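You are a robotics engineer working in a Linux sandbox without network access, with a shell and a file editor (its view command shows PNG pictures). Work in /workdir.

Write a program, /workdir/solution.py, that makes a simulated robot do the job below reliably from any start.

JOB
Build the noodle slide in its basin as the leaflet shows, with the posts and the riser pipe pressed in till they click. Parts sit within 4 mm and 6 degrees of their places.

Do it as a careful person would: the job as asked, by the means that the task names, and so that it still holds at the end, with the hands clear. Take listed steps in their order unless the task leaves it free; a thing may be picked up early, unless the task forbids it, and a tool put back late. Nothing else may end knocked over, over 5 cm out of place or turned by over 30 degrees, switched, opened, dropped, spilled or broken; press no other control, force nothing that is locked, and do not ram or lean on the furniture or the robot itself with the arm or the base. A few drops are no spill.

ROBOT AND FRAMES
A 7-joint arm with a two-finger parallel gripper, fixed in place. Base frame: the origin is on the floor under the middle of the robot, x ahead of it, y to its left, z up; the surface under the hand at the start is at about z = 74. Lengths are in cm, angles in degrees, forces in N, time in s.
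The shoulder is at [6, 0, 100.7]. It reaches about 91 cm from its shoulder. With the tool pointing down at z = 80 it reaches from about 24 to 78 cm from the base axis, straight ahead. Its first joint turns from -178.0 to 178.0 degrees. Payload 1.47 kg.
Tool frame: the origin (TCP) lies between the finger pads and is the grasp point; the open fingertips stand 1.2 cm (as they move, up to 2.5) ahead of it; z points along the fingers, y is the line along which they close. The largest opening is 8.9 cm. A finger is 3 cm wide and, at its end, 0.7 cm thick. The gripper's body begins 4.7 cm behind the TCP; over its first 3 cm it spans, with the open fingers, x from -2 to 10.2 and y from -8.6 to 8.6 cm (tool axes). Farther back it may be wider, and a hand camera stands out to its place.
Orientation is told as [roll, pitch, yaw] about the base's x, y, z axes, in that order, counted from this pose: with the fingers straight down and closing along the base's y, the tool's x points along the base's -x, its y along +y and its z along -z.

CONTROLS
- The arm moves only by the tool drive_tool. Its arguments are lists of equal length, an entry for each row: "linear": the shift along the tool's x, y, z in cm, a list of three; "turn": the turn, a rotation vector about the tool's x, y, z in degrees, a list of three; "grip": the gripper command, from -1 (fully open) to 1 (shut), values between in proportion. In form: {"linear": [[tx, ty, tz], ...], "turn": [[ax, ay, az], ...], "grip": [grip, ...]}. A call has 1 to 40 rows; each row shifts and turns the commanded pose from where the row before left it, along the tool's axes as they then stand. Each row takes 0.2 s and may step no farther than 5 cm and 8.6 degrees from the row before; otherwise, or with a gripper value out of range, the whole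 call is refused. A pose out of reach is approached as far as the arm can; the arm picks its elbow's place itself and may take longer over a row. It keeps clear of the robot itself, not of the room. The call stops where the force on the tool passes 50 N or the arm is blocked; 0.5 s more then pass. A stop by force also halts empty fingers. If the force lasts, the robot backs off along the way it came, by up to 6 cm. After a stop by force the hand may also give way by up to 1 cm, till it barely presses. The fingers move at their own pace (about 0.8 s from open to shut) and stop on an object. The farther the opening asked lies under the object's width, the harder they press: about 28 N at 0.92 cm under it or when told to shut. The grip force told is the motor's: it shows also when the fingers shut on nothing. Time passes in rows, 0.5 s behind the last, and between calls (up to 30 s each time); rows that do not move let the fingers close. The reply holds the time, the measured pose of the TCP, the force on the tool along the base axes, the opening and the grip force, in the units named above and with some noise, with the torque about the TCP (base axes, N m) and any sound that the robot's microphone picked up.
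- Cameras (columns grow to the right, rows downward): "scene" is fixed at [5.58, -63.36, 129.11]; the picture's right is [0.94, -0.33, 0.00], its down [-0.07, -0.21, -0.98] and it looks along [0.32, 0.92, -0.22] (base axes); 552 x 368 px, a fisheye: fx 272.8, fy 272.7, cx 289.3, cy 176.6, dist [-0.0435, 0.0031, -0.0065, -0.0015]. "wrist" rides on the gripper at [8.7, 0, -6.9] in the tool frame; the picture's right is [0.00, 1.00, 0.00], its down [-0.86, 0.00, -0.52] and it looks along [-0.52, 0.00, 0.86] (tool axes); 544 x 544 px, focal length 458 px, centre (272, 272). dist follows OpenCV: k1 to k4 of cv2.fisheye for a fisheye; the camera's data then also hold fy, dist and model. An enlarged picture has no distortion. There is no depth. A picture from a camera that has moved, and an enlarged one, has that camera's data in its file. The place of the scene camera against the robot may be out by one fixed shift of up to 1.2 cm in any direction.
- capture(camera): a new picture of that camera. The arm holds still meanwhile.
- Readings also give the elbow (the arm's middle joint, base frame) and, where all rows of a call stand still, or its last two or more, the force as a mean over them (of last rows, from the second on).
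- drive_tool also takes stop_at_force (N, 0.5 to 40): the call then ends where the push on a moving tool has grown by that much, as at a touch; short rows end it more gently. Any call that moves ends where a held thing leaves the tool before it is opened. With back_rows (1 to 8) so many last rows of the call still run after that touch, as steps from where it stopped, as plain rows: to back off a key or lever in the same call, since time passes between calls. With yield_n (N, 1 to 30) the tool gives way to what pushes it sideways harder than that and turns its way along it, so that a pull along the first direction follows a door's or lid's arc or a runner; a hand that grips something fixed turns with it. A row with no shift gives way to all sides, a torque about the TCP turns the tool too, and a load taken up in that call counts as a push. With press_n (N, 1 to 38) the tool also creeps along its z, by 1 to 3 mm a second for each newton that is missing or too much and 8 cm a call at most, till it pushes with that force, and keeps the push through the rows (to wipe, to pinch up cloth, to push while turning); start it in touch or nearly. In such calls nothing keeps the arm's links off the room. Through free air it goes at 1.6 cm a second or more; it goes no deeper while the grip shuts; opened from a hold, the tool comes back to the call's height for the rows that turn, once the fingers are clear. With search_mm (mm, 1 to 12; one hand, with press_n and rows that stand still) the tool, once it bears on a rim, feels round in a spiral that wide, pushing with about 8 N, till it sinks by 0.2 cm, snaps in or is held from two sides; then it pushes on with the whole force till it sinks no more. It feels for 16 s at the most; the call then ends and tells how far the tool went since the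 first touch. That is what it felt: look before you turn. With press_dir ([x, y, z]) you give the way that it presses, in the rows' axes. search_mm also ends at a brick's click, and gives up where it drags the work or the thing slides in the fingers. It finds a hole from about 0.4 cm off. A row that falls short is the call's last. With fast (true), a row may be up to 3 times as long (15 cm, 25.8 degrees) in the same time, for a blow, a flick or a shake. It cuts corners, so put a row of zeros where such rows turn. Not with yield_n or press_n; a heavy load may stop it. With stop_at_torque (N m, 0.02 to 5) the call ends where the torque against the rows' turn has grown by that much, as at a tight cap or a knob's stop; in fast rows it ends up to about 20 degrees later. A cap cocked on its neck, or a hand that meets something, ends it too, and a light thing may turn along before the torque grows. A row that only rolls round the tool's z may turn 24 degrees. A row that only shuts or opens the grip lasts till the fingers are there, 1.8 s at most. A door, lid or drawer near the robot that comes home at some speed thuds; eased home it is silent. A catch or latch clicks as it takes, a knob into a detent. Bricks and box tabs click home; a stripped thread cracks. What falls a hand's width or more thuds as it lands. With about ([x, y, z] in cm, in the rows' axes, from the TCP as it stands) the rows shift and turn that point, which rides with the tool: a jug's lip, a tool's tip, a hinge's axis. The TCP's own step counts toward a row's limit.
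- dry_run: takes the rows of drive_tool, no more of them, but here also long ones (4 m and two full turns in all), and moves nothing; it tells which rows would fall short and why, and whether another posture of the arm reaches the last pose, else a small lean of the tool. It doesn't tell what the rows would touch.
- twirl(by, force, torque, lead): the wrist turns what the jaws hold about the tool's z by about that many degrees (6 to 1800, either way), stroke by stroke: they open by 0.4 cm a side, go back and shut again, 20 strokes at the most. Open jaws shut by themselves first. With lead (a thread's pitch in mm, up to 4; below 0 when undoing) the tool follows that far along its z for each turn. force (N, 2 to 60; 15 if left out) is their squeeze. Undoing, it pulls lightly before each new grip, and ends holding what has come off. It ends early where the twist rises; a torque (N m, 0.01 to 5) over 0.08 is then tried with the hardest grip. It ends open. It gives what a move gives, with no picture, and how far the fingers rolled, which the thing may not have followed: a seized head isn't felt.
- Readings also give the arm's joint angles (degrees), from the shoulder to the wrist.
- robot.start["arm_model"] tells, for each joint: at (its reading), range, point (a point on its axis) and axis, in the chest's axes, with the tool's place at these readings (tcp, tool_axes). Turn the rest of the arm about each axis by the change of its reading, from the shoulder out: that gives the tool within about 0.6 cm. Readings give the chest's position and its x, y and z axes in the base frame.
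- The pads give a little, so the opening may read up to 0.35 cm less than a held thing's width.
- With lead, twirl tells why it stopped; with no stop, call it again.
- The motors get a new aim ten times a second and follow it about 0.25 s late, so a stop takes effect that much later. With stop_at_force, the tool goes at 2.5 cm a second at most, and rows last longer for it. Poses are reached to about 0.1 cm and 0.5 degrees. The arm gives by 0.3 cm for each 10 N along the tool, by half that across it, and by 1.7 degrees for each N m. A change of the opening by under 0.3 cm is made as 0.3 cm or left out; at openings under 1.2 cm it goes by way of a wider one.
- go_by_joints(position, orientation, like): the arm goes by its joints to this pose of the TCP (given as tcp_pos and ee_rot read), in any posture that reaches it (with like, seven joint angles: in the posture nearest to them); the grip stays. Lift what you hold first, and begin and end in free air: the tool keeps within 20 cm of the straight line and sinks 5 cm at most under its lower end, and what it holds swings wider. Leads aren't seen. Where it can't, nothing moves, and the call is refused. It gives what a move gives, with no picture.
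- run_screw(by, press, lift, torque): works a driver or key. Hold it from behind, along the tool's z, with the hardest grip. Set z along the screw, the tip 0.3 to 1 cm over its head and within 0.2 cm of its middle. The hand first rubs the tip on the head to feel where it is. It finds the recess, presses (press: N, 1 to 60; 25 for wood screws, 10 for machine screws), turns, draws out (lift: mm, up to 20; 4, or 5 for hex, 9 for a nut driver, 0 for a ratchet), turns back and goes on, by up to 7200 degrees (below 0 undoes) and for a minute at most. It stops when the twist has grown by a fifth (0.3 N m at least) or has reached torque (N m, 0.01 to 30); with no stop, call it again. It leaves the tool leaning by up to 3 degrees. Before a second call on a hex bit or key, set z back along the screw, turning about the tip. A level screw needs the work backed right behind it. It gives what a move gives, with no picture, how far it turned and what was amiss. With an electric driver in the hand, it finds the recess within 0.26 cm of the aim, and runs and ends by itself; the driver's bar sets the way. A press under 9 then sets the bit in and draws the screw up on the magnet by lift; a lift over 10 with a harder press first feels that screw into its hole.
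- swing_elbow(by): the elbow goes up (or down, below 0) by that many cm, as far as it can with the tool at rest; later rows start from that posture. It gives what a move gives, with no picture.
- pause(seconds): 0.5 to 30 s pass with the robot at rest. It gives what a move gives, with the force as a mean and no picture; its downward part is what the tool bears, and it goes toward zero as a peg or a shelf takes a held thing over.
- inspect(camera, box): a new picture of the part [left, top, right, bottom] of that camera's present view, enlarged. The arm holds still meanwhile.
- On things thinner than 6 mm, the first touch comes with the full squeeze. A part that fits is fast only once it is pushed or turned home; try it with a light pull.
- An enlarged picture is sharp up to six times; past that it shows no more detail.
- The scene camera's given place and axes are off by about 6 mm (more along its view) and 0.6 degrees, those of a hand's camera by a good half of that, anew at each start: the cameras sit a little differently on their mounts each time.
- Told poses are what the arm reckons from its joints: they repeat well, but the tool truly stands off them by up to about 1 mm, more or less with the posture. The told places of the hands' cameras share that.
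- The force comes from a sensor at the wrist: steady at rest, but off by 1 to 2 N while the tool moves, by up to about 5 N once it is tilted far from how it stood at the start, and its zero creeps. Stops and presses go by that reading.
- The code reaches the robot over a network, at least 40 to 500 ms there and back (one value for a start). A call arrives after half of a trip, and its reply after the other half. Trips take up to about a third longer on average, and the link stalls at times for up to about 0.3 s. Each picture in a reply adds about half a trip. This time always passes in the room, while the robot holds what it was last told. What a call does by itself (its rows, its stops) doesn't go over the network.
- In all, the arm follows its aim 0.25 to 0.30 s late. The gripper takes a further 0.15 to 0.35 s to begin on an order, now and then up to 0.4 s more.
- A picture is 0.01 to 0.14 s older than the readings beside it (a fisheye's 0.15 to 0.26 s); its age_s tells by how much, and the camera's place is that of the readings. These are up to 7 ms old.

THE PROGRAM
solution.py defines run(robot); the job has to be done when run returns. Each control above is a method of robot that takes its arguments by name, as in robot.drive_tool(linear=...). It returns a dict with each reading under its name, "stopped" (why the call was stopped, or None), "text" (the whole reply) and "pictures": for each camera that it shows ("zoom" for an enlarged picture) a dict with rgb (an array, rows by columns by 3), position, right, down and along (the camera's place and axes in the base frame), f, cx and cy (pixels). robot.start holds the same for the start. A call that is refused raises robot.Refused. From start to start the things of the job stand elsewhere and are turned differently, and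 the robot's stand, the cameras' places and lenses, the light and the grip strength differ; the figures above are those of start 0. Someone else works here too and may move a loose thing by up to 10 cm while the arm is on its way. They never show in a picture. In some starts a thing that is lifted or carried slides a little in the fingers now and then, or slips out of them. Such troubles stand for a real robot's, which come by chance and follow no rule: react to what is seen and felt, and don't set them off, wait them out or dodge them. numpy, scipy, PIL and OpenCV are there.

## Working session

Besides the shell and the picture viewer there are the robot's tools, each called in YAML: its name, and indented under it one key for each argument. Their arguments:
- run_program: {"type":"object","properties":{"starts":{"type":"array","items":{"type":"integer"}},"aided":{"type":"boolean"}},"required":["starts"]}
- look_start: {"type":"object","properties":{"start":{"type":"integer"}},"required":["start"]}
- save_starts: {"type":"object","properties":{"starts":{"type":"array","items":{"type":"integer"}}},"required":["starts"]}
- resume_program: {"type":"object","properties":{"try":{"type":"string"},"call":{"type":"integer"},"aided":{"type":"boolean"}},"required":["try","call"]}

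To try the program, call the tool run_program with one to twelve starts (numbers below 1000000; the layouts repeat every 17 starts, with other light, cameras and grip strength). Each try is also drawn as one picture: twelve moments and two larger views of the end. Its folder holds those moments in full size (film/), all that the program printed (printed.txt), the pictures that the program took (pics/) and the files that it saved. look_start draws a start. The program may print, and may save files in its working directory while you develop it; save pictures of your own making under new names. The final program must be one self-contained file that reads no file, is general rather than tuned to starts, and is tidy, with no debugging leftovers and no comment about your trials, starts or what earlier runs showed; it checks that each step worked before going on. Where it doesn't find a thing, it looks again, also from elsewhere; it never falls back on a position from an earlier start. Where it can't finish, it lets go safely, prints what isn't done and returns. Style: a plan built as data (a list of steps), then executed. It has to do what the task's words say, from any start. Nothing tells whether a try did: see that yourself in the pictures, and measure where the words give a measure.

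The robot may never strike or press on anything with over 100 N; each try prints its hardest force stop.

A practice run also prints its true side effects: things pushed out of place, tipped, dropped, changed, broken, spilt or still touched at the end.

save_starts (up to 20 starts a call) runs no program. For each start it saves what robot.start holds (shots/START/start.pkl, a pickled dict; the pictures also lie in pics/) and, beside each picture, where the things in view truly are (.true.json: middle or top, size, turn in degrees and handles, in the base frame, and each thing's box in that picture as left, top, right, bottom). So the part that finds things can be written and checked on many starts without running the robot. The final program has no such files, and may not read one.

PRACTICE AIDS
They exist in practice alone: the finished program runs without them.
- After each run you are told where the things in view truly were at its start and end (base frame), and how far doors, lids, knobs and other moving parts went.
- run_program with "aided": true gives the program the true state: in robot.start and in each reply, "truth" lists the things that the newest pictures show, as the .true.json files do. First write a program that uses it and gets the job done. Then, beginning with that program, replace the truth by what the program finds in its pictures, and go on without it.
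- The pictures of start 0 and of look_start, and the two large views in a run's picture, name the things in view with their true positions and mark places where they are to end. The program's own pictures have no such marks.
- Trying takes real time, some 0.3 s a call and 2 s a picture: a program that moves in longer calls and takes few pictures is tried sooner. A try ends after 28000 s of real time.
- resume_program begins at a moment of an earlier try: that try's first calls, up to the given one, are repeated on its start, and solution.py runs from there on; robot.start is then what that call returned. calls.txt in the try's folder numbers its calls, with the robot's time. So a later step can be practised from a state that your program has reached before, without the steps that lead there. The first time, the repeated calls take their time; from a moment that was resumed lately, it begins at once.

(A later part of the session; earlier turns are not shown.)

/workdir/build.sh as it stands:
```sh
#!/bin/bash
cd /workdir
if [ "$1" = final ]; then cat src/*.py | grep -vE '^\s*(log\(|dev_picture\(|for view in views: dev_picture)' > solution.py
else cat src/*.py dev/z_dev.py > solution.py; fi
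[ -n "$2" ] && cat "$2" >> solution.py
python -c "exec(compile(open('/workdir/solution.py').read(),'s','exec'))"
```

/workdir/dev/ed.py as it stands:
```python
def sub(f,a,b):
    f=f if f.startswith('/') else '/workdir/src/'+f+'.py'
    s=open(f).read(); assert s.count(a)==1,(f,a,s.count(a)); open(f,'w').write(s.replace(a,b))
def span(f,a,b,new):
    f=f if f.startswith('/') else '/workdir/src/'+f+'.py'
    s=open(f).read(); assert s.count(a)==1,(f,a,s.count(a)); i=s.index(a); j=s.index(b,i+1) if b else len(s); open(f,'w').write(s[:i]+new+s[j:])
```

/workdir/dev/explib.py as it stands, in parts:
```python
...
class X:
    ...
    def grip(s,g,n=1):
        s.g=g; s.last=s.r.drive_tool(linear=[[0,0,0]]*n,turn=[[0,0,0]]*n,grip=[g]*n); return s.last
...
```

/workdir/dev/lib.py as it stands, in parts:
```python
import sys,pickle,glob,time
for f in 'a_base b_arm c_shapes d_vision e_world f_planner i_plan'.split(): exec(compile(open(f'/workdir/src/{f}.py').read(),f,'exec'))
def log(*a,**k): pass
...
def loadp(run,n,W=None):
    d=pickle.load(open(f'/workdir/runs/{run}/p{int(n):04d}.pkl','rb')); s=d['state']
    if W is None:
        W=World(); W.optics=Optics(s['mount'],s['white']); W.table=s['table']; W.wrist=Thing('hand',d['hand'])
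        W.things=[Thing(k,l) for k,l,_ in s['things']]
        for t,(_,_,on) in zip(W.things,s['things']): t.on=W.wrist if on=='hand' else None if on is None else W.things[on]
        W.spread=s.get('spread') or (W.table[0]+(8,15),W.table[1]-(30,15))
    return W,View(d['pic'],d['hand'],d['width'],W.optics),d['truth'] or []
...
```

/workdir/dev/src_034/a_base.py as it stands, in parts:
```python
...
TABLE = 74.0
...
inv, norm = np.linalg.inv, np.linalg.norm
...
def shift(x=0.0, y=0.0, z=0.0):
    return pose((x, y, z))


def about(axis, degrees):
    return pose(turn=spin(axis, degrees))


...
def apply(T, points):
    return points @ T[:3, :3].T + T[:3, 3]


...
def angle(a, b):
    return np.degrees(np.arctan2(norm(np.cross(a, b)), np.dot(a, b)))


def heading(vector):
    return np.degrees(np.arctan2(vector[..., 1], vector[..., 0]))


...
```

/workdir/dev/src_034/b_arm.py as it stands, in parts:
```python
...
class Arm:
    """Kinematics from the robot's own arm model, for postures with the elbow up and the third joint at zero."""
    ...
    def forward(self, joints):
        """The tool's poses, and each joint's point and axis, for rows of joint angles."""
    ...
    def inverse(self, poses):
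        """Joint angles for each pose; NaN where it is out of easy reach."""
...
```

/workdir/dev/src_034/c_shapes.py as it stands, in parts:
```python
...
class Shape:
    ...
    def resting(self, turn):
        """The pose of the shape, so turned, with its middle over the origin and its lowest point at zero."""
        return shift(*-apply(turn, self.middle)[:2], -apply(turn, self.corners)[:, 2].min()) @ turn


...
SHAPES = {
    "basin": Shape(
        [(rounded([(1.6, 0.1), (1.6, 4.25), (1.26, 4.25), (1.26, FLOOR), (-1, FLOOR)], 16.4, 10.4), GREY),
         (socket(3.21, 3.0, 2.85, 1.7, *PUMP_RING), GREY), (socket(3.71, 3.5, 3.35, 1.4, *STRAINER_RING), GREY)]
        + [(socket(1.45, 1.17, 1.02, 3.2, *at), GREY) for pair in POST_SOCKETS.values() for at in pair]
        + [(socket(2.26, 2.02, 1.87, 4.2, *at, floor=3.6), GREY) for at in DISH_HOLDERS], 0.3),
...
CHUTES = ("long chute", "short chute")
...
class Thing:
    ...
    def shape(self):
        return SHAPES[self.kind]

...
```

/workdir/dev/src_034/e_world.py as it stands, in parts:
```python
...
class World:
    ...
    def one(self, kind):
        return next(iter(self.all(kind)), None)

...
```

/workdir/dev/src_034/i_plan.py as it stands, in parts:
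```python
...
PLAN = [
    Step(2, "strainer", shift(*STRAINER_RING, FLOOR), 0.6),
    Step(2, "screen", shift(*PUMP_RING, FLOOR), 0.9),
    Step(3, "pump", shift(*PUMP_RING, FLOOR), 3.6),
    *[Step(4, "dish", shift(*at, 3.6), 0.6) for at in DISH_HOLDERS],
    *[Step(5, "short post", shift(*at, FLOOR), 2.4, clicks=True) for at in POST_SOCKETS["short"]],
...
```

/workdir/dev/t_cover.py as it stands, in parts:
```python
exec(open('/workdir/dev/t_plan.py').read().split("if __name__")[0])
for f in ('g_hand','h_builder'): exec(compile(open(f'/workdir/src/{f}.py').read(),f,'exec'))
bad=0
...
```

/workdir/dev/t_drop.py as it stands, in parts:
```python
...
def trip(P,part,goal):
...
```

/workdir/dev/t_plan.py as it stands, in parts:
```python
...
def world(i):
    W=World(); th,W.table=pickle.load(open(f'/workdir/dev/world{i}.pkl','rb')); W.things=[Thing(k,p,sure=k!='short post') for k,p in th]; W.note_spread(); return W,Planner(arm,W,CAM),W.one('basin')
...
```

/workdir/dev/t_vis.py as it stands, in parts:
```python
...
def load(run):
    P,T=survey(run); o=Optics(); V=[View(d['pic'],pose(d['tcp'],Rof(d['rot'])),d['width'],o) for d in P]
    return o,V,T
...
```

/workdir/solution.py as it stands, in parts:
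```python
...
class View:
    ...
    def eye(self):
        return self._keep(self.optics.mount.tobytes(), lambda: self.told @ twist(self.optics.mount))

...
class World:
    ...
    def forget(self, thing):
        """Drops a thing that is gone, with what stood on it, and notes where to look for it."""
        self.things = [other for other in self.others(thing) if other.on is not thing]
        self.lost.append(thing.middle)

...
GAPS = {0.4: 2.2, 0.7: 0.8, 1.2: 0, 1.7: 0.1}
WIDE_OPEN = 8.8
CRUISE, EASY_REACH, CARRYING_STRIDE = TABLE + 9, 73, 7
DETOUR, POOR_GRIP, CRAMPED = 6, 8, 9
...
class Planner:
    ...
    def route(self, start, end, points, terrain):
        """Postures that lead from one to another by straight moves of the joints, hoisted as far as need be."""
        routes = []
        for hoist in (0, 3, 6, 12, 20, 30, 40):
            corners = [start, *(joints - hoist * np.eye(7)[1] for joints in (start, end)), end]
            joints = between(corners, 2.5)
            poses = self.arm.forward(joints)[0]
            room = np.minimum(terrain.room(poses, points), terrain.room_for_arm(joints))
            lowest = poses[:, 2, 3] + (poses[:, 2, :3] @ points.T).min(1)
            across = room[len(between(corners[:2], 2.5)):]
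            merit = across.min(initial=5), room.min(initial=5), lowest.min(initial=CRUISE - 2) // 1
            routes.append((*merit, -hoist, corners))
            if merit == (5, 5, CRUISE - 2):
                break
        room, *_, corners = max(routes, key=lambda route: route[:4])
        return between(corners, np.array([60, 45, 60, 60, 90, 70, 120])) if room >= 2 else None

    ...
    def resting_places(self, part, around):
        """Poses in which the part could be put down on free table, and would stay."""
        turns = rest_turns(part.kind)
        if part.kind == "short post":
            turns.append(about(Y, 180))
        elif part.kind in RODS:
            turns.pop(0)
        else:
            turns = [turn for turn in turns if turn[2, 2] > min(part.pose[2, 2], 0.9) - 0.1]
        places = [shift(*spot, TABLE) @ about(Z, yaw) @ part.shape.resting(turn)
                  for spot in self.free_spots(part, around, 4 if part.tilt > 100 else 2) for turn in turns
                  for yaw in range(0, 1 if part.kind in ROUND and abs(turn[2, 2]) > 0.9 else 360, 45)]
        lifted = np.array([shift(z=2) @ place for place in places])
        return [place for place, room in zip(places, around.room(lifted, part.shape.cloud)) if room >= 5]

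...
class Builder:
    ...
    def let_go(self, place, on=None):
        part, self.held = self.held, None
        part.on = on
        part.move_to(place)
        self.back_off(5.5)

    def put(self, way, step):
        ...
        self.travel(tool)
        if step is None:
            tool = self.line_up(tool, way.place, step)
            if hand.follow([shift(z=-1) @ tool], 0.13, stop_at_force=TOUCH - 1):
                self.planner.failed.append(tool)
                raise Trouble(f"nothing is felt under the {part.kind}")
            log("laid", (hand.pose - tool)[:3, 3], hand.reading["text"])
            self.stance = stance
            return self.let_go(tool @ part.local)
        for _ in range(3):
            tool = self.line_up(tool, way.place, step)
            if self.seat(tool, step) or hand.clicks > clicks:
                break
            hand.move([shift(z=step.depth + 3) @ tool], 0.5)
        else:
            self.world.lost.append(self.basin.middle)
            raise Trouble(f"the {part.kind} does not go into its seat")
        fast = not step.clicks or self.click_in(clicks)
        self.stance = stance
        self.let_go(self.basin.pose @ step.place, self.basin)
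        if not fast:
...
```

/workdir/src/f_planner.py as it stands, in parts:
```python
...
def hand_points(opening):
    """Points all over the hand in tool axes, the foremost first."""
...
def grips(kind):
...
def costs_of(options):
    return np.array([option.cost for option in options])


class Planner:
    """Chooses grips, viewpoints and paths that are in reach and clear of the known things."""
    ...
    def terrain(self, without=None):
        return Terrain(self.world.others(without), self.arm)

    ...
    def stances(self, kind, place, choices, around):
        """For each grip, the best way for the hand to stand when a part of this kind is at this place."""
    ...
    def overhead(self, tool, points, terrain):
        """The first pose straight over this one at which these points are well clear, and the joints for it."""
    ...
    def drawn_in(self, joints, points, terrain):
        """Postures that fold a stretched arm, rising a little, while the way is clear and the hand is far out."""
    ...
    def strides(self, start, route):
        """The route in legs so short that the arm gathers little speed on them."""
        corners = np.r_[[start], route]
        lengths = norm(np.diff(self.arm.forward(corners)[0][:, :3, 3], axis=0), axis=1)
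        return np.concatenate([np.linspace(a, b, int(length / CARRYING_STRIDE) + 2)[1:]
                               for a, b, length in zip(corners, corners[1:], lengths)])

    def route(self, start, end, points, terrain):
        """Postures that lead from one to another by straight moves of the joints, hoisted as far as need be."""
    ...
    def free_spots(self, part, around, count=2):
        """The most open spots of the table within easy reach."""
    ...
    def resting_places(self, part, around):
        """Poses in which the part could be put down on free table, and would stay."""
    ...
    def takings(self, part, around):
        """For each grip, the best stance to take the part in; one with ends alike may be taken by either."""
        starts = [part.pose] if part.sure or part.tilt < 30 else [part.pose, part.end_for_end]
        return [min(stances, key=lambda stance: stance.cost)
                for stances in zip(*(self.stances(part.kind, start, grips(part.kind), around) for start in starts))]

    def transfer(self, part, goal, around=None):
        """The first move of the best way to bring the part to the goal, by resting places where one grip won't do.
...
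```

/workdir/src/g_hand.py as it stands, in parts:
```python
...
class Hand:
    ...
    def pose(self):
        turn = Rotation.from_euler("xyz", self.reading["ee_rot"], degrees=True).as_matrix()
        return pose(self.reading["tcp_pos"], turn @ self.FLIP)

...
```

View /workdir/runs/038_start47/film.png

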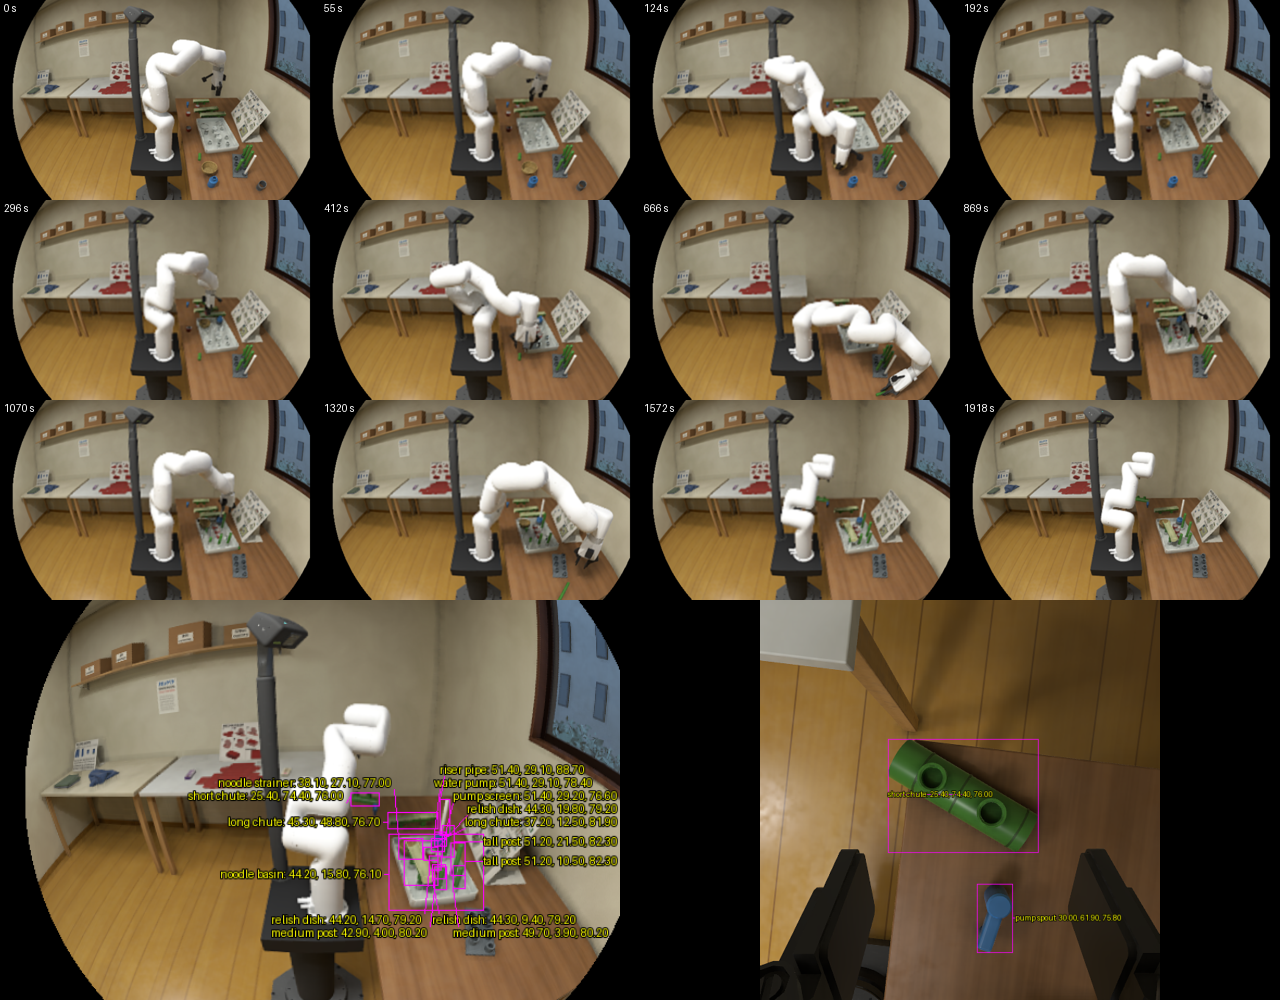

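```bash
cd /workdir && cat dev/t_slips.py | head -30; cat dev/z_dev.py | head -80; awk -F'[# ]' '$2>=216 && $2<=243' runs/038_start47/log.txt | cut -c1-200; sed -n 864,876p runs/038_start47/calls.txt; uptime; ps aux --sort=-%cpu | head -5
```

```text
exec(open('/workdir/dev/lib.py').read())
import re,os
for f in sorted(glob.glob('/workdir/runs/*/log.txt')):
    run=f.split('/')[-2]; L=open(f).read().split('\n')
    if any('DROP' in l for l in L): continue
    for i,l in enumerate(L):
        if 'slipped out' not in l: continue
        n=int(l.split()[0][1:])
        g=next((x for x in L[i::-1] if ' gripped ' in x),None)
        if not g: continue
        kind=re.search(r'gripped ([a-z ]+) \d',g)[1]; n0=int(g.split()[0][1:])
        P=[p for p in pics(run) if p<n0]
        start=None
        if P and n0-P[-1]<8:
            d=pickle.load(open(f'/workdir/runs/{run}/p{P[-1]:04d}.pkl','rb')); start=d['hand'][:3,3]
        m=next((re.search(r'match '+kind+r' \((.*?)\) (\S+)',x) for x in L[i:i+40] if re.search(r'match '+kind+r' \(.*c0\.[7-9]|match '+kind+r' \(.*c1\.',x)),None)
        end=np.array(m[1].split(),float) if m else None
        r=lambda p: round(norm(p[:2]-(6,0))) if p is not None else None
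        print(run,kind,'calls after grip',n-n0,'dt',int(l.split()[1][:-1])-int(g.split()[1][:-1]),'r',r(start),'->',r(end),'moved',round(norm((end-start)[:2])) if start is not None and end is not None else None,'tilt',m and m[2])

# ---- development only
import pickle, traceback, time
DEBUG = False
NAMES={'noodle basin':'basin','noodle strainer':'strainer','pump screen':'screen','water pump':'pump','relish dish':'dish','pump spout':'spout','riser pipe':'riser'}
DEV = dict(n=0, calls=0, b=None, t0=time.time())
def _s(x):
    if isinstance(x, Evidence): return f'[s{x.seen:.1f} c{x.colour:.2f} e{x.edges:.2f} k{x.contour:.2f}]'
    if isinstance(x, (float, np.floating)): return f'{x:.2f}'
    if isinstance(x, np.ndarray): return '('+' '.join(f'{v+0:g}' for v in x.round(2).ravel())+')'
    if isinstance(x, str) and 'tcp_pos' in x:
        return ' | '.join(l for l in x.split('\n') if not l.startswith(('tcp_pos','ee_rot','joint','elbow','chest','t:','gripper_force','ft_torque'))).replace('the force on the tool changed by as much as was asked; the commanded pose now lies on the row\'s line, as far along as the tool got','touch').replace('gripper_width','w').replace('ft_force','F')
    return str(x)
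def log(*a, truth=None, when=True):
    if not when: return
    b = DEV['b']; s = ' '.join(map(_s, a))
    if truth is not None and DEV.get('truth'):
        c = [o for o in DEV['truth'] if NAMES.get(o['name'], o['name']) == truth.kind]
        if c:
            o = min(c, key=lambda o: norm(o['centre'] - truth.middle))
            s += f" TRUE-EST {_s(o['centre'] - truth.middle)} tilt {o['tilt']}" + (f" dyaw {wrap(o['yaw'] - heading(truth.pose[:3, 0])):.1f}" if truth.kind not in ROUND else '')
    open('log.txt', 'a').write(f"#{DEV['calls']} {b.hand.reading['t']:.0f}s {s}\n")
def dev_picture(b, v):
    im = v.rgb.copy(); things = b.world.things
    for t in things:
        if v.may_show(t):
            _, u, _, _, c = v.outline(t, v.triangles([o for o in things if o is not t]))
            for a, cc in zip(u.round().astype(int), c): im[a[1], a[0]] = (255, 0, 255) if cc else (0, 255, 255)
    cv2.imwrite(f"v{DEV['calls']:04d}.png", im[..., ::-1])
def dev_state(b):
    w = b.world; index = {id(t): i for i, t in enumerate(w.things)}
    return dict(things=[(t.kind, t.local.copy(), 'hand' if t.on is b.hand else index.get(id(t.on))) for t in w.things], table=w.table, spread=w.spread, mount=w.optics.mount, white=w.optics.white, sure=[t.sure for t in w.things], done={PLAN.index(s): index.get(id(t)) for s, t in b.done.items()})
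class _Counting:
    def __init__(s, r): s.r = r; s.start = r.start; s.Refused = r.Refused
    def __getattr__(s, k):
        def f(**kw):
            DEV['calls'] += 1
            try: r = getattr(s.r, k)(**kw)
            except s.Refused as e:
                log("refused", k, str(e)[:200], DEV['b'].hand.joints, *(np.array(kw[j]) for j in ("like", "position") if j in kw)); raise
            DEV['truth'] = r.get('truth') or DEV.get('truth')
            if k == 'capture' and r.get('truth'): DEV.setdefault('truths', []).append(r['truth'])
            if k == 'capture' and DEV['b']:
                pickle.dump(dict(pic=r['pictures']['wrist'], hand=DEV['b'].hand.pose, width=DEV['b'].hand.opening, keys=list(r), truth=r.get('truth'), state=dev_state(DEV['b'])), open(f"p{DEV['calls']:04d}.pkl", 'wb'))
            return r
        return f
_init = Builder.__init__
def _init2(self, robot): _init(self, robot); DEV['b'] = self
Builder.__init__ = _init2
def verify():
    T = [o for t in DEV['truths'][::-1] for o in t]; name = lambda o: NAMES.get(o['name'], o['name'])
    o = next(o for o in T if name(o) == 'basin'); B = shift(*o['centre'][:2], TABLE) @ about(Z, o['yaw']); out = []; worst = [0, 0]
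    for s in PLAN:
        t = Thing(s.kind, B @ s.place); o = next((o for o in T if name(o) == s.kind and norm(o['centre'] - t.middle) < 2.5), None)
        if o is None: out += [s.kind + ' MISSING'] * (s.kind not in RODS); continue
        d = norm(o['centre'] - t.middle); a = max(o['tilt'], 0 if s.kind in ROUND else abs(wrap(o['yaw'] - heading(t.pose[:3, 0]))))
        worst = [max(worst[0], d), max(worst[1], a)]
        if d > 0.25 or a > 3: out.append(f"{s.kind} {_s(o['centre'] - t.middle)} {a:.0f}deg")
    log('VERIFY', f'worst {worst[0]:.2f} cm {worst[1]:.1f} deg', *out); print('VERIFY', f'{worst[0]:.2f} cm {worst[1]:.1f} deg', *out)
_run = run
def run(robot):
    try: _run(_Counting(robot))
    except Exception:
        log(traceback.format_exc()); print(traceback.format_exc()[-120:])
    if DEV.get('truths'): verify()
    log('END', round(time.time() - DEV['t0']), 'cpu', round(time.process_time()), 'MB', __import__('resource').getrusage(0).ru_maxrss // 1000)
#216 1441s update short chute (-0.07 -0.04 -0.1) [s0.9 c0.99 e0.82 k0.98] TRUE-EST (0.03 0.03 0.05) tilt 0 dyaw -0.2
#220 1449s gripped short chute 4.80 F: [0.2, 0.3, 0.7] | mean force: [0.13, 0.39, 0.65] | w: 4.81
#224 1454s TROUBLE it slipped out of the fingers F: [0.1, 0.4, -0.2] | w: 2.48 | stopped: the held thing left the tool; the commanded pose is now the measured one
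#237 1469s match short chute None None [s0.0 c0.00 e0.00 k0.00]
#237 1469s match short chute (25.42 74.42 76) 176.00 [s1.0 c0.97 e0.72 k0.98] TRUE-EST (-0.02 -0.02 0) tilt 176 dyaw -180.0
#237 1469s match short chute (25.46 74.46 76.07) 176.02 [s1.0 c0.98 e0.73 k0.99] TRUE-EST (-0.06 -0.06 -0.07) tilt 176 dyaw -179.8
#237 1469s searched []
#243 1481s update short chute (-0.12 0.09 0.08) [s1.0 c0.99 e0.73 k1.00] TRUE-EST (0.09 -0.11 -0.08) tilt 176 dyaw 0.0
#243 1481s TROUBLE there is no way to take the short chute F: [-0.1, 0.7, -1.0] | w: 8.8
864 1445.2 s drive_tool
865 1446.0 s drive_tool
866 1446.8 s drive_tool
867 1448.8 s drive_tool
868 1450.5 s drive_tool
869 1451.5 s drive_tool
870 1452.5 s go_by_joints
871 1454.0 s go_by_joints
872 1456.1 s pause
873 1457.8 s drive_tool
874 1459.0 s drive_tool
875 1460.2 s drive_tool
876 1461.6 s go_by_joints
 09:13:09 up 18:25,  0 users,  load average: 0.28, 0.50, 0.52
USER       PID %CPU %MEM    VSZ   RSS TTY      STAT START   TIME COMMAND
root         1  0.5  0.3  66612 14548 ?        S<Ll Dec26   5:41 /process_api --firecracker-init --addr 0.0.0.0:2024 --max-ws-buffer-size 32768 --block-local-connections --log-vsock-port 5002 --control-vsock-port 5001 --listen-vsock-port 2024 --tcp-readiness-only --auth-required
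root      4037  0.1  0.0      0     0 ?        I    09:12   0:00 [kworker/0:0-cgroup_pidlist_destroy]
root      4020  0.1  0.0      0     0 ?        I    08:35   0:04 [kdamond.0]
```

```bash
cd /workdir && python dev/t_slips.py; cat > dev/x_47.py <<'EOF'
exec(open('/workdir/dev/lib.py').read())
arm=Arm(pickle.load(open('/workdir/shots/0/start.pkl','rb')))
CAM=pose([8.68,0,-6.93],np.array([[0,1,0],[-0.8558,0,-0.5173],[-0.5173,0,0.8558]]).T)
W,V,T=loadp('038_start47',216); P=Planner(arm,W,CAM); part=W.one('short chute'); b=W.one('basin'); goal=b.pose@PLAN[14].place
way=P.transfer(part,goal); tool=shift(z=3.5)@way.stance.tool; print(part.middle,tool.round(2))
pts=np.r_[hand_points(4.8),apply(inv(way.grip.tool),part.shape.cloud)]; ter=P.terrain(part); j=arm.inverse(tool)[0]
d=P.drawn_in(j,pts,ter); print('drawn',arm.forward(d)[0][:,:3,3].round(1) if len(d) else None, j.round())
if len(d): j=d[-1]
c,j=P.overhead(arm.forward(j)[0][0],pts,ter); print('clear',c[:3,3])
st=P.stances(part.kind,goal,[way.grip],ter)[0]; e=P.overhead(st.tool,pts,ter)[1]
s=P.strides(j,P.route(j,e,pts,ter)); print(np.c_[arm.forward(s)[0][:,:3,3].round(1),s.round()])
W,V,T=loadp('038_start47',243); P=Planner(arm,W,CAM); part=W.one('short chute'); print(W.table,W.spread)
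tk=P.takings(part,P.terrain(part)); G=grips(part.kind)
from collections import Counter
print(Counter((round(g.width,2),round(angle(-t.tool[:3,2],Z)/15)*15) for g,t in zip(G,tk) if np.isfinite(t.cost)))
print(P.transfer(part,goal).cost,P.transfer(part,None).cost)
EOF
python dev/x_47.py
```

```text
017_start4 long chute calls after grip 1 dt 2 r 70 -> 72 moved 4 tilt 0.00
017_start6 dish calls after grip 1 dt 2 r 53 -> 53 moved 0 tilt 0.00
020_start11 short post calls after grip 2 dt 3 r 57 -> 59 moved 7 tilt 90.00
020_start16 pump calls after grip 3 dt 5 r 40 -> 44 moved 15 tilt 0.00
021_start13 pump calls after grip 2 dt 3 r 36 -> 37 moved 5 tilt 0.00
021_start13 pump calls after grip 30 dt 47 r 36 -> None moved None tilt None
021_start13 short chute calls after grip 1 dt 2 r 74 -> 77 moved 5 tilt 0.00
021_start7 long chute calls after grip 1 dt 2 r 66 -> 69 moved 4 tilt 0.00
021_start7 spout calls after grip 3 dt 5 r 43 -> 48 moved 33 tilt 0.00
029_start0 short post calls after grip 3 dt 4 r 39 -> 36 moved 8 tilt 90.00
029_start0 long chute calls after grip 1 dt 2 r 57 -> 61 moved 4 tilt 0.00
029_start0 long chute calls after grip 5 dt 6 r 77 -> 77 moved 4 tilt 77.00
029_start13 long chute calls after grip 2 dt 3 r 66 -> 68 moved 8 tilt 77.00
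029_start13 long chute calls after grip 1 dt 2 r 62 -> 68 moved 6 tilt 77.00
029_start13 long chute calls after grip 2 dt 3 r 65 -> 63 moved 2 tilt 0.00
029_start4 dish calls after grip 1 dt 2 r 72 -> 72 moved 0 tilt 0.00
029_start4 long chute calls after grip 3 dt 4 r 33 -> 43 moved 10 tilt 77.00
030_start27 pump calls after grip 1 dt 2 r 44 -> 44 moved 0 tilt 0.00
030_start28 pump calls after grip 1 dt 2 r 31 -> 31 moved 0 tilt 0.00
030_start28 pump calls after grip 1 dt 2 r 31 -> 33 moved 3 tilt 0.00
030_start28 pump calls after grip 3 dt 6 r 33 -> 50 moved 31 tilt 0.00
033_start39 short post calls after grip 2 dt 3 r 60 -> 62 moved 8 tilt 90.00
036_start13 short chute calls after grip 6 dt 9 r 74 -> 72 moved 7 tilt 0.00
036_start28 pump calls after grip 1 dt 2 r 25 -> 24 moved 2 tilt 0.00
036_start45 riser calls after grip 5 dt 6 r 52 -> 56 moved 25 tilt 90.00
036_start45 long chute calls after grip 2 dt 2 r 67 -> 70 moved 5 tilt 0.00
037_start4 dish calls after grip 2 dt 2 r 46 -> 46 moved 0 tilt 0.00
037_start4 short chute calls after grip 8 dt 11 r 37 -> 51 moved 36 tilt 23.52
037_start47 tall post calls after grip 3 dt 5 r 51 -> 52 moved 20 tilt 90.00
037_start49 short post calls after grip 1 dt 2 r 50 -> 52 moved 2 tilt 0.00
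037_start49 short post calls after grip 4 dt 5 r 60 -> 59 moved 13 tilt 90.00
037_start49 short chute calls after grip 6 dt 8 r 80 -> 70 moved 10 tilt 0.00
037_start50 spout calls after grip 5 dt 7 r 52 -> 48 moved 20 tilt 0.00
038_start47 short chute calls after grip 4 dt 5 r 74 -> 77 moved 16 tilt 176.00
[44.53510794 66.0070384  76.55402589] [[ 8.600e-01 -8.000e-02  5.000e-01  3.940e+01]
 [-7.000e-02 -1.000e+00 -4.000e-02  6.644e+01]
 [ 5.000e-01 -0.000e+00 -8.700e-01  8.286e+01]
 [ 0.000e+00  0.000e+00  0.000e+00  1.000e+00]]
drawn None [ 71.  63.   0.  48. -32.  65.  89.]
clear [39.40591478 66.43877111 88.85912657]
[[ 39.6  66.9  92.7  72.   58.    0.   43.  -31.   71.   85. ]
 [ 39.7  67.2  96.6  72.   55.    0.   43.  -31.   71.   85. ]
 [ 44.4  63.1  98.9  66.   46.    0.   54.  -29.   67.   79. ]
 [ 48.3  58.2 100.9  61.   38.    0.   64.  -27.   63.   74. ]
 [ 51.3  52.7 102.6  55.   30.    0.   75.  -26.   58.   68. ]
 [ 53.5  46.7 103.9  50.   22.    0.   85.  -24.   54.   62. ]
 [ 54.6  40.5 104.8  45.   13.    0.   96.  -22.   50.   56. ]
 [ 54.8  34.2 105.1  39.    5.    0.  107.  -21.   45.   51. ]
 [ 54.2  28.1 104.9  34.   -3.    0.  117.  -19.   41.   45. ]
 [ 52.7  22.3 104.2  28.  -12.    0.  128.  -17.   37.   39. ]
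 [ 50.6  16.9 103.   23.  -20.    0.  138.  -16.   32.   33. ]
 [ 48.   12.1 101.2  18.  -28.    0.  149.  -14.   28.   27. ]
 [ 45.    7.8  98.9  12.  -36.    0.  159.  -12.   24.   22. ]
 [ 41.9   4.1  96.1   7.  -45.    0.  170.  -10.   19.   16. ]
 [ 41.2   4.   92.4   7.  -39.    0.  170.  -10.   19.   16. ]]
[[ 19.45 -49.9 ]
 [101.    79.95]] (array([ 25.06164739, -35.4797355 ]), array([76.9573648 , 65.95532982]))
Counter({(2.86, 30): 16, (2.86, 15): 14, (2.86, 45): 9, (2.86, 60): 6})
inf 15.096548015393761
```

```bash
cd /workdir && cat > dev/x_47.py <<'EOF'
exec(open('/workdir/dev/lib.py').read())
from collections import Counter
arm=Arm(pickle.load(open('/workdir/shots/0/start.pkl','rb')))
CAM=pose([8.68,0,-6.93],np.array([[0,1,0],[-0.8558,0,-0.5173],[-0.5173,0,0.8558]]).T)
W,V,T=loadp('038_start47',243); P=Planner(arm,W,CAM); part=W.one('short chute'); b=W.one('basin'); goal=b.pose@PLAN[14].place
ar=P.terrain(part); G=grips(part.kind); own=costs_of(G)
print(list(P.free_spots(part,ar,4)))
places=P.resting_places(part,ar); print(len(places))
g=costs_of(P.stances(part.kind,goal,G,ar)); print('goal',np.isfinite(g).sum())
there=np.array([costs_of(P.stances(part.kind,p,G,ar)) for p in places]); F=np.isfinite(there); tk=np.isfinite(costs_of(P.takings(part,ar)))
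for p,f in zip(places,F):
    ups=F[[angle(q[:3,2],Z)<10 for q in places]].any(0); sides=F[[10<angle(q[:3,2],Z)<100 for q in places]].any(0); inv_=F[[angle(q[:3,2],Z)>100 for q in places]].any(0)
    print(apply(p,part.shape.middle).round(),round(angle(p[:3,2],Z)),round(heading(p[:3,0])),'n',f.sum(),'start',(f&tk).sum(),'goal',(f&np.isfinite(g)).sum(),'up',(f&ups).sum(),'side',(f&sides).sum(),'inv',(f&inv_).sum())
EOF
time python dev/x_47.py
```

```text
[array([ 33.06164739, -35.4797355 ]), array([ 33.06164739, -15.4797355 ]), array([ 49.06164739, -35.4797355 ]), array([ 63.06164739, -23.4797355 ])]
115
goal 825
[ 33. -35.  77.] 0 0 n 1119 start 0 goal 567 up 1119 side 226 inv 0
[ 33. -35.  77.] 0 45 n 1173 start 0 goal 649 up 1173 side 258 inv 0
[ 33. -35.  77.] 0 90 n 1065 start 0 goal 664 up 1065 side 246 inv 0
[ 33. -35.  77.] 0 135 n 901 start 0 goal 624 up 901 side 255 inv 0
[ 33. -35.  77.] 0 180 n 1136 start 0 goal 553 up 1136 side 224 inv 0
[ 33. -35.  77.] 0 -135 n 1153 start 0 goal 587 up 1153 side 236 inv 0
[ 33. -35.  77.] 0 -90 n 1011 start 0 goal 559 up 1011 side 227 inv 0
[ 33. -35.  77.] 0 -45 n 873 start 0 goal 426 up 873 side 256 inv 0
[ 33. -35.  76.] 77 0 n 152 start 0 goal 43 up 89 side 152 inv 0
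[ 33. -35.  76.] 77 45 n 140 start 0 goal 33 up 43 side 140 inv 0
[ 33. -35.  76.] 77 90 n 175 start 0 goal 91 up 129 side 175 inv 0
[ 33. -35.  76.] 77 135 n 204 start 0 goal 75 up 126 side 204 inv 0
[ 33. -35.  76.] 77 180 n 215 start 0 goal 52 up 99 side 215 inv 0
[ 33. -35.  76.] 77 -135 n 192 start 0 goal 58 up 74 side 192 inv 0
[ 33. -35.  76.] 77 -90 n 236 start 0 goal 86 up 119 side 236 inv 0
[ 33. -35.  76.] 77 -45 n 188 start 0 goal 93 up 142 side 188 inv 0
[ 33. -35.  76.] 77 0 n 212 start 0 goal 76 up 92 side 212 inv 0
[ 33. -35.  76.] 77 45 n 179 start 0 goal 50 up 65 side 179 inv 0
[ 33. -35.  76.] 77 90 n 226 start 0 goal 90 up 113 side 226 inv 0
[ 33. -35.  76.] 77 135 n 209 start 0 goal 138 up 157 side 209 inv 0
[ 33. -35.  76.] 77 180 n 173 start 0 goal 99 up 115 side 173 inv 0
[ 33. -35.  76.] 77 -135 n 135 start 0 goal 22 up 36 side 135 inv 0
[ 33. -35.  76.] 77 -90 n 167 start 0 goal 102 up 125 side 167 inv 0
[ 33. -35.  76.] 77 -45 n 235 start 0 goal 138 up 161 side 235 inv 0
[ 33. -35.  76.] 176 0 n 139 start 35 goal 0 up 0 side 0 inv 139
[ 33. -35.  76.] 176 45 n 111 start 19 goal 0 up 0 side 0 inv 111
[ 33. -35.  76.] 176 90 n 142 start 32 goal 0 up 0 side 0 inv 142
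[ 33. -35.  76.] 176 135 n 171 start 42 goal 0 up 0 side 0 inv 171
[ 33. -35.  76.] 176 180 n 124 start 31 goal 0 up 0 side 0 inv 124
[ 33. -35.  76.] 176 -135 n 107 start 23 goal 0 up 0 side 0 inv 107
[ 33. -35.  76.] 176 -90 n 164 start 41 goal 0 up 0 side 0 inv 164
[ 33. -35.  76.] 176 -45 n 178 start 45 goal 0 up 0 side 0 inv 178
[ 33. -15.  77.] 0 0 n 826 start 0 goal 447 up 826 side 228 inv 0
[ 33. -15.  77.] 0 45 n 999 start 0 goal 542 up 999 side 198 inv 0
[ 33. -15.  77.] 0 90 n 860 start 0 goal 517 up 860 side 177 inv 0
[ 33. -15.  77.] 0 135 n 769 start 0 goal 588 up 769 side 222 inv 0
[ 33. -15.  77.] 0 180 n 804 start 0 goal 481 up 804 side 203 inv 0
[ 33. -15.  77.] 0 -135 n 1005 start 0 goal 501 up 1005 side 198 inv 0
[ 33. -15.  77.] 0 -90 n 887 start 0 goal 463 up 887 side 193 inv 0
[ 33. -15.  77.] 0 -45 n 775 start 0 goal 453 up 775 side 219 inv 0
[ 33. -15.  76.] 77 0 n 192 start 0 goal 106 up 163 side 192 inv 0
[ 33. -15.  76.] 77 45 n 211 start 0 goal 107 up 163 side 211 inv 0
[ 33. -15.  76.] 77 90 n 171 start 0 goal 81 up 130 side 171 inv 0
[ 33. -15.  76.] 77 135 n 90 start 0 goal 31 up 54 side 90 inv 0
[ 33. -15.  76.] 77 180 n 122 start 0 goal 6 up 12 side 122 inv 0
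[ 33. -15.  76.] 77 -135 n 125 start 0 goal 0 up 12 side 125 inv 0
[ 33. -15.  76.] 77 -90 n 154 start 0 goal 52 up 59 side 154 inv 0
[ 33. -15.  76.] 77 -45 n 214 start 0 goal 93 up 132 side 214 inv 0
[ 33. -15.  76.] 77 0 n 119 start 0 goal 12 up 16 side 119 inv 0
[ 33. -15.  76.] 77 45 n 115 start 0 goal 2 up 3 side 115 inv 0
[ 33. -15.  76.] 77 90 n 173 start 0 goal 48 up 67 side 173 inv 0
[ 33. -15.  76.] 77 135 n 217 start 0 goal 110 up 131 side 217 inv 0
[ 33. -15.  76.] 77 180 n 209 start 0 goal 139 up 171 side 209 inv 0
[ 33. -15.  76.] 77 -135 n 224 start 0 goal 141 up 171 side 224 inv 0
[ 33. -15.  76.] 77 -90 n 193 start 0 goal 130 up 151 side 193 inv 0
[ 33. -15.  76.] 77 -45 n 105 start 0 goal 69 up 75 side 105 inv 0
[ 33. -15.  76.] 176 0 n 148 start 36 goal 0 up 0 side 0 inv 148
[ 33. -15.  76.] 176 45 n 98 start 22 goal 0 up 0 side 0 inv 98
[ 33. -15.  76.] 176 90 n 95 start 19 goal 0 up 0 side 0 inv 95
[ 33. -15.  76.] 176 135 n 144 start 26 goal 0 up 0 side 0 inv 144
[ 33. -15.  76.] 176 180 n 123 start 22 goal 0 up 0 side 0 inv 123
[ 33. -15.  76.] 176 -135 n 84 start 15 goal 0 up 0 side 0 inv 84
[ 33. -15.  76.] 176 -90 n 113 start 21 goal 0 up 0 side 0 inv 113
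[ 33. -15.  76.] 176 -45 n 159 start 39 goal 0 up 0 side 0 inv 159
[ 49. -35.  77.] 0 0 n 918 start 0 goal 436 up 918 side 189 inv 0
[ 49. -35.  77.] 0 45 n 1272 start 0 goal 658 up 1272 side 286 inv 0
[ 49. -35.  77.] 0 90 n 985 start 0 goal 610 up 985 side 206 inv 0
[ 49. -35.  77.] 0 135 n 780 start 0 goal 602 up 780 side 220 inv 0
[ 49. -35.  77.] 0 180 n 937 start 0 goal 476 up 937 side 196 inv 0
[ 49. -35.  77.] 0 -135 n 1291 start 0 goal 689 up 1291 side 281 inv 0
[ 49. -35.  77.] 0 -90 n 905 start 0 goal 472 up 905 side 176 inv 0
[ 49. -35.  77.] 0 -45 n 772 start 0 goal 346 up 772 side 198 inv 0
[ 49. -35.  76.] 77 0 n 97 start 0 goal 21 up 47 side 97 inv 0
[ 49. -35.  76.] 77 45 n 114 start 0 goal 0 up 0 side 114 inv 0
[ 49. -35.  76.] 77 90 n 117 start 0 goal 28 up 31 side 117 inv 0
[ 49. -35.  76.] 77 135 n 122 start 0 goal 56 up 75 side 122 inv 0
[ 49. -35.  76.] 77 180 n 209 start 0 goal 78 up 113 side 209 inv 0
[ 49. -35.  76.] 77 -135 n 257 start 0 goal 95 up 141 side 257 inv 0
[ 49. -35.  76.] 77 -90 n 227 start 0 goal 86 up 118 side 227 inv 0
[ 49. -35.  76.] 77 -45 n 189 start 0 goal 67 up 121 side 189 inv 0
[ 49. -35.  76.] 77 0 n 246 start 0 goal 122 up 142 side 246 inv 0
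[ 49. -35.  76.] 77 45 n 256 start 0 goal 117 up 142 side 256 inv 0
[ 49. -35.  76.] 77 90 n 229 start 0 goal 113 up 131 side 229 inv 0
[ 49. -35.  76.] 77 135 n 189 start 0 goal 101 up 115 side 189 inv 0
[ 49. -35.  76.] 77 180 n 118 start 0 goal 48 up 60 side 118 inv 0
[ 49. -35.  76.] 77 -135 n 113 start 0 goal 0 up 0 side 113 inv 0
[ 49. -35.  76.] 77 -90 n 104 start 0 goal 5 up 17 side 104 inv 0
[ 49. -35.  76.] 77 -45 n 119 start 0 goal 71 up 73 side 119 inv 0
[ 49. -35.  76.] 176 0 n 152 start 33 goal 0 up 0 side 0 inv 152
[ 49. -35.  76.] 176 45 n 101 start 17 goal 0 up 0 side 0 inv 101
[ 49. -35.  76.] 176 90 n 133 start 25 goal 0 up 0 side 0 inv 133
[ 49. -35.  76.] 176 135 n 172 start 42 goal 0 up 0 side 0 inv 172
[ 49. -35.  76.] 176 180 n 142 start 38 goal 0 up 0 side 0 inv 142
[ 49. -35.  76.] 176 -135 n 113 start 35 goal 0 up 0 side 0 inv 113
[ 49. -35.  76.] 176 -90 n 137 start 32 goal 0 up 0 side 0 inv 137
[ 49. -35.  76.] 176 -45 n 169 start 44 goal 0 up 0 side 0 inv 169
[ 63. -23.  77.] 0 0 n 686 start 0 goal 291 up 686 side 149 inv 0
[ 63. -23.  77.] 0 45 n 966 start 0 goal 454 up 966 side 201 inv 0
[ 63. -23.  77.] 0 90 n 960 start 0 goal 523 up 960 side 199 inv 0
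[ 63. -23.  77.] 0 -135 n 1009 start 0 goal 546 up 1009 side 219 inv 0
[ 63. -23.  77.] 0 -90 n 954 start 0 goal 522 up 954 side 203 inv 0
[ 63. -23.  77.] 0 -45 n 656 start 0 goal 335 up 656 side 146 inv 0
[ 63. -23.  76.] 77 45 n 111 start 0 goal 0 up 0 side 111 inv 0
[ 63. -23.  76.] 77 90 n 113 start 0 goal 0 up 0 side 113 inv 0
[ 63. -23.  76.] 77 -135 n 107 start 0 goal 22 up 29 side 107 inv 0
[ 63. -23.  76.] 77 -90 n 145 start 0 goal 41 up 57 side 145 inv 0
[ 63. -23.  76.] 77 45 n 128 start 0 goal 41 up 41 side 128 inv 0
[ 63. -23.  76.] 77 90 n 109 start 0 goal 26 up 36 side 109 inv 0
[ 63. -23.  76.] 77 -135 n 109 start 0 goal 0 up 0 side 109 inv 0
[ 63. -23.  76.] 77 -90 n 112 start 0 goal 0 up 0 side 112 inv 0
[ 63. -23.  76.] 77 -45 n 42 start 0 goal 0 up 3 side 42 inv 0
[ 63. -23.  76.] 176 45 n 103 start 10 goal 0 up 0 side 0 inv 103
[ 63. -23.  76.] 176 90 n 94 start 10 goal 0 up 0 side 0 inv 94
[ 63. -23.  76.] 176 -135 n 97 start 33 goal 0 up 0 side 0 inv 97
[ 63. -23.  76.] 176 -90 n 105 start 32 goal 0 up 0 side 0 inv 105
real	1m9.701s
user	1m9.517s
sys	0m0.269s
```

```bash
cd /workdir && cat > dev/x_47.py <<'EOF'
exec(open('/workdir/dev/lib.py').read())
from collections import Counter
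arm=Arm(pickle.load(open('/workdir/shots/0/start.pkl','rb')))
CAM=pose([8.68,0,-6.93],np.array([[0,1,0],[-0.8558,0,-0.5173],[-0.5173,0,0.8558]]).T)
W,V,T=loadp('038_start47',243); P=Planner(arm,W,CAM); part=W.one('short chute'); ar=P.terrain(part)
for kind in CHUTES:
    G=grips(kind); S=SHAPES[kind]
    def F(roll,dip): return np.min([costs_of(P.stances(kind,shift(40,-30,TABLE)@about(Z,y)@S.resting(about(Y,dip)@about(X,roll)),G,ar)) for y in range(0,360,90)],0)
    inv_=F(180,4)
    for roll,dip in ((77,-.9),(90,0),(100,0),(110,1)):
        f=np.minimum(F(roll,dip),F(-roll,dip)); c=f+inv_
        print(kind,roll,Counter(round(g.width,1) for g,x in zip(G,c) if np.isfinite(x)),np.sort(c)[:4].round(1),flush=True)
EOF
time python dev/x_47.py
```

```text
long chute 77 Counter({2.9: 2}) [7.9 8.  inf inf]
long chute 90 Counter({2.9: 16}) [3.4 3.5 3.6 3.6]
long chute 100 Counter({2.9: 86}) [2.8 2.9 2.9 2.9]
long chute 110 Counter({2.9: 144}) [2.4 2.4 2.4 2.4]
short chute 77 Counter() [inf inf inf inf]
short chute 90 Counter({2.9: 11}) [3.4 3.5 3.7 3.7]
short chute 100 Counter({2.9: 70}) [2.8 2.9 2.9 2.9]
short chute 110 Counter({2.9: 111}) [2.3 2.4 2.4 2.4]
real	0m36.317s
user	0m35.322s
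sys	0m0.170s
```

```bash
cd /workdir && ls -l --time-style=full-iso runs/038_start47/p0*.pkl | awk '{print $7,$9}' | sed -n '1p;5p;20p;$p'; ls -l --time-style=full-iso solution.py | awk '{print $7}'; tail -qn1 runs/037_*/log.txt; PYTHONPATH=dev python - <<'EOF'
from ed import *
sub('f_planner','''        """Poses in which the part could be put down on free table, and would stay."""''',
'''        """Poses in which the part could be put down on free table; an upturned chute may be left to tip on its side."""''')
sub('f_planner','''        """Poses in which the part could be put down on free table; an upturned chute may be left to tip on its side."""''',
'''        """Poses in which the part could be put down on free table.

        An upturned chute may be left on its rim, from where it settles on its side.
        """''')
sub('f_planner','''            turns.pop(0)
        else:
''','''            turns.pop(0)
        elif part.kind in CHUTES and part.tilt > ON_RIM + 10:
            turns += [about(X, ON_RIM), about(X, -ON_RIM)]
        else:
''')
sub('f_planner','''for spot in self.free_spots(part, around, 4 if part.tilt > 100 else 2) for turn in turns''','''for spot in self.free_spots(part, around, 3 if part.tilt > 100 else 2) for turn in turns''')
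sub('f_planner','WIDE_OPEN = 8.8\n','WIDE_OPEN, ON_RIM = 8.8, 97\n')
sub('h_builder','''            return self.let_go(tool @ part.local)
''','''            self.let_go(tool @ part.local)
            if part.kind in CHUTES and abs(part.tilt - ON_RIM) < 8:
                self.world.forget(part)
            return
''')
sub('f_planner','''        for hoist in (0, 3, 6, 12, 20, 30, 40):
            corners = [start, *(joints - hoist * np.eye(7)[1] for joints in (start, end)), end]
''','''        for hoist, at_first in product((0, 3, 6, 12, 20, 30, 40), (0, 1)):
            corners = [start, start - at_first * hoist * np.eye(7)[1], end - hoist * np.eye(7)[1], end]
''')
EOF
cat > dev/x_47.py <<'EOF'
import sys
__name__='x'; sys.argv[0]='x'; exec(open('/workdir/dev/t_drop.py').read()); exec(open('/workdir/dev/lib.py').read())
W,V,T=loadp('038_start47',243); P=Planner(arm,W,CAM); part=W.one('short chute'); b=W.one('basin'); goal=b.pose@PLAN[14].place
print(trip(P,part,goal))
EOF
time python dev/x_47.py
```

```text
08:35:46.488721346 runs/038_start47/p0004.pkl
08:36:49.413807016 runs/038_start47/p0023.pkl
08:41:30.651103263 runs/038_start47/p0126.pkl
09:08:00.873761478 runs/038_start47/p0384.pkl
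08:12:48.362492949
#755 1299s END 1720 cpu 220 MB 588
#827 1392s END 1886 cpu 326 MB 627
#650 1211s END 1707 cpu 192 MB 560
#954 1657s END 2356 cpu 376 MB 560
#873 1550s END 2115 cpu 274 MB 534
#623 1104s END 1516 cpu 174 MB 568
['65 w2.9 take 2/60 put 0/23 stage97 80s', '47 w2.9 take 0/7 put 0/13 stage77 36s', '31 w0.5 take 11/57s put 1/20 stage0 38s', '2 w4.8 take 0/0 put 1/0 3s']
real	2m38.772s
user	2m36.502s
sys	0m0.498s
```

```bash
cd /workdir && sed -n 886,892p runs/038_start47/calls.txt; dev/resume.sh 038_start47 243; (OMP_NUM_THREADS=1 timeout 400 python dev/t_plan.py odd 0 1 2 3 4 5 6 7 8 > /tmp/plan_a.txt 2>&1 &)
```

```text
886 1476.5 s drive_tool
887 1476.7 s capture
888 1479.7 s go_by_joints
889 1480.6 s drive_tool
890 1480.7 s capture
891 1512.9 s pause
892 1514.2 s drive_tool
```

resume_program:
  try: "038_start47"
  call: 890
  aided: true

```text
start 47: the program ran to its end; ended at 1761 s after 183 calls; force stops 0; side effects: none; picture: runs/039_start47/film.png
truly, at the start (base frame, cm): noodle basin middle [44.4, 15.9, 76.1], turned -91.0 degrees; long chute middle [49.1, 39.8, 76.7], turned 176.0 degrees; short chute middle [44.5, 66.0, 76.5], turned 175.0 degrees; long chute middle [45.3, 48.8, 76.7], turned -178.0 degrees; relish dish middle [25.0, 23.6, 75.6], turned -111.0 degrees; relish dish middle [27.9, 45.1, 75.6], turned 1.0 degrees; pump screen middle [59.2, -35.5, 75.8], turned 62.0 degrees; water pump middle [30.9, -25.3, 77.6], turned 62.0 degrees; noodle strainer middle [31.0, -15.7, 76.2], turned -4.0 degrees; short post middle [59.8, -5.4, 75.4], turned 73.0 degrees; short post middle [28.0, -4.2, 75.0], turned -15.0 degrees; medium post middle [48.0, -19.4, 80.0], turned -108.0 degrees; medium post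 middle [56.9, -9.2, 80.0], turned -108.0 degrees; tall post middle [55.3, -13.9, 82.3], turned -108.0 degrees; tall post middle [53.7, -18.7, 82.3], turned -108.0 degrees; riser pipe middle [52.1, -23.4, 83.2], turned -108.0 degrees
truly, at the end (base frame, cm): noodle basin middle [44.2, 15.8, 76.1], turned -90.0 degrees; long chute middle [37.2, 12.5, 81.9], turned 90.0 degrees; short chute middle [46.3, 4.0, 86.8], turned -180.0 degrees; long chute middle [51.2, 16.0, 91.1], turned -90.0 degrees; relish dish middle [44.3, 9.4, 79.2], turned 97.0 degrees; relish dish middle [44.2, 14.7, 79.2], turned -56.0 degrees; relish dish middle [44.3, 19.8, 79.2], turned -63.0 degrees; pump screen middle [51.4, 29.2, 76.6], turned 180.0 degrees; water pump middle [51.4, 29.1, 78.4], turned 145.0 degrees; pump spout middle [51.4, 27.2, 97.0], turned -92.0 degrees; noodle strainer middle [38.1, 27.1, 77.0], turned 107.0 degrees; medium post middle [49.7, 3.9, 80.2], turned -117.0 degrees; medium post middle [42.8, 4.0, 80.2], turned -162.0 degrees; tall post middle [90.3, -37.9, 75.0], turned 145.0 degrees; tall post middle [51.2, 21.5, 82.3], turned 4.0 degrees; riser pipe middle [51.4, 29.1, 88.7], turned 10.0 degrees
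Trying again: things are not where they were.
Trying again: it slipped out of the fingers.
The noodle slide is built.
VERIFY 0.42 cm 4.0 deg pump (0.2 -0.2 -0.05) 0deg riser (0.2 -0.2 -0.15) 0deg long chute (0 -0.2 -0.24) 3deg spout (0.2 -0.27 -0.25) 4deg
```

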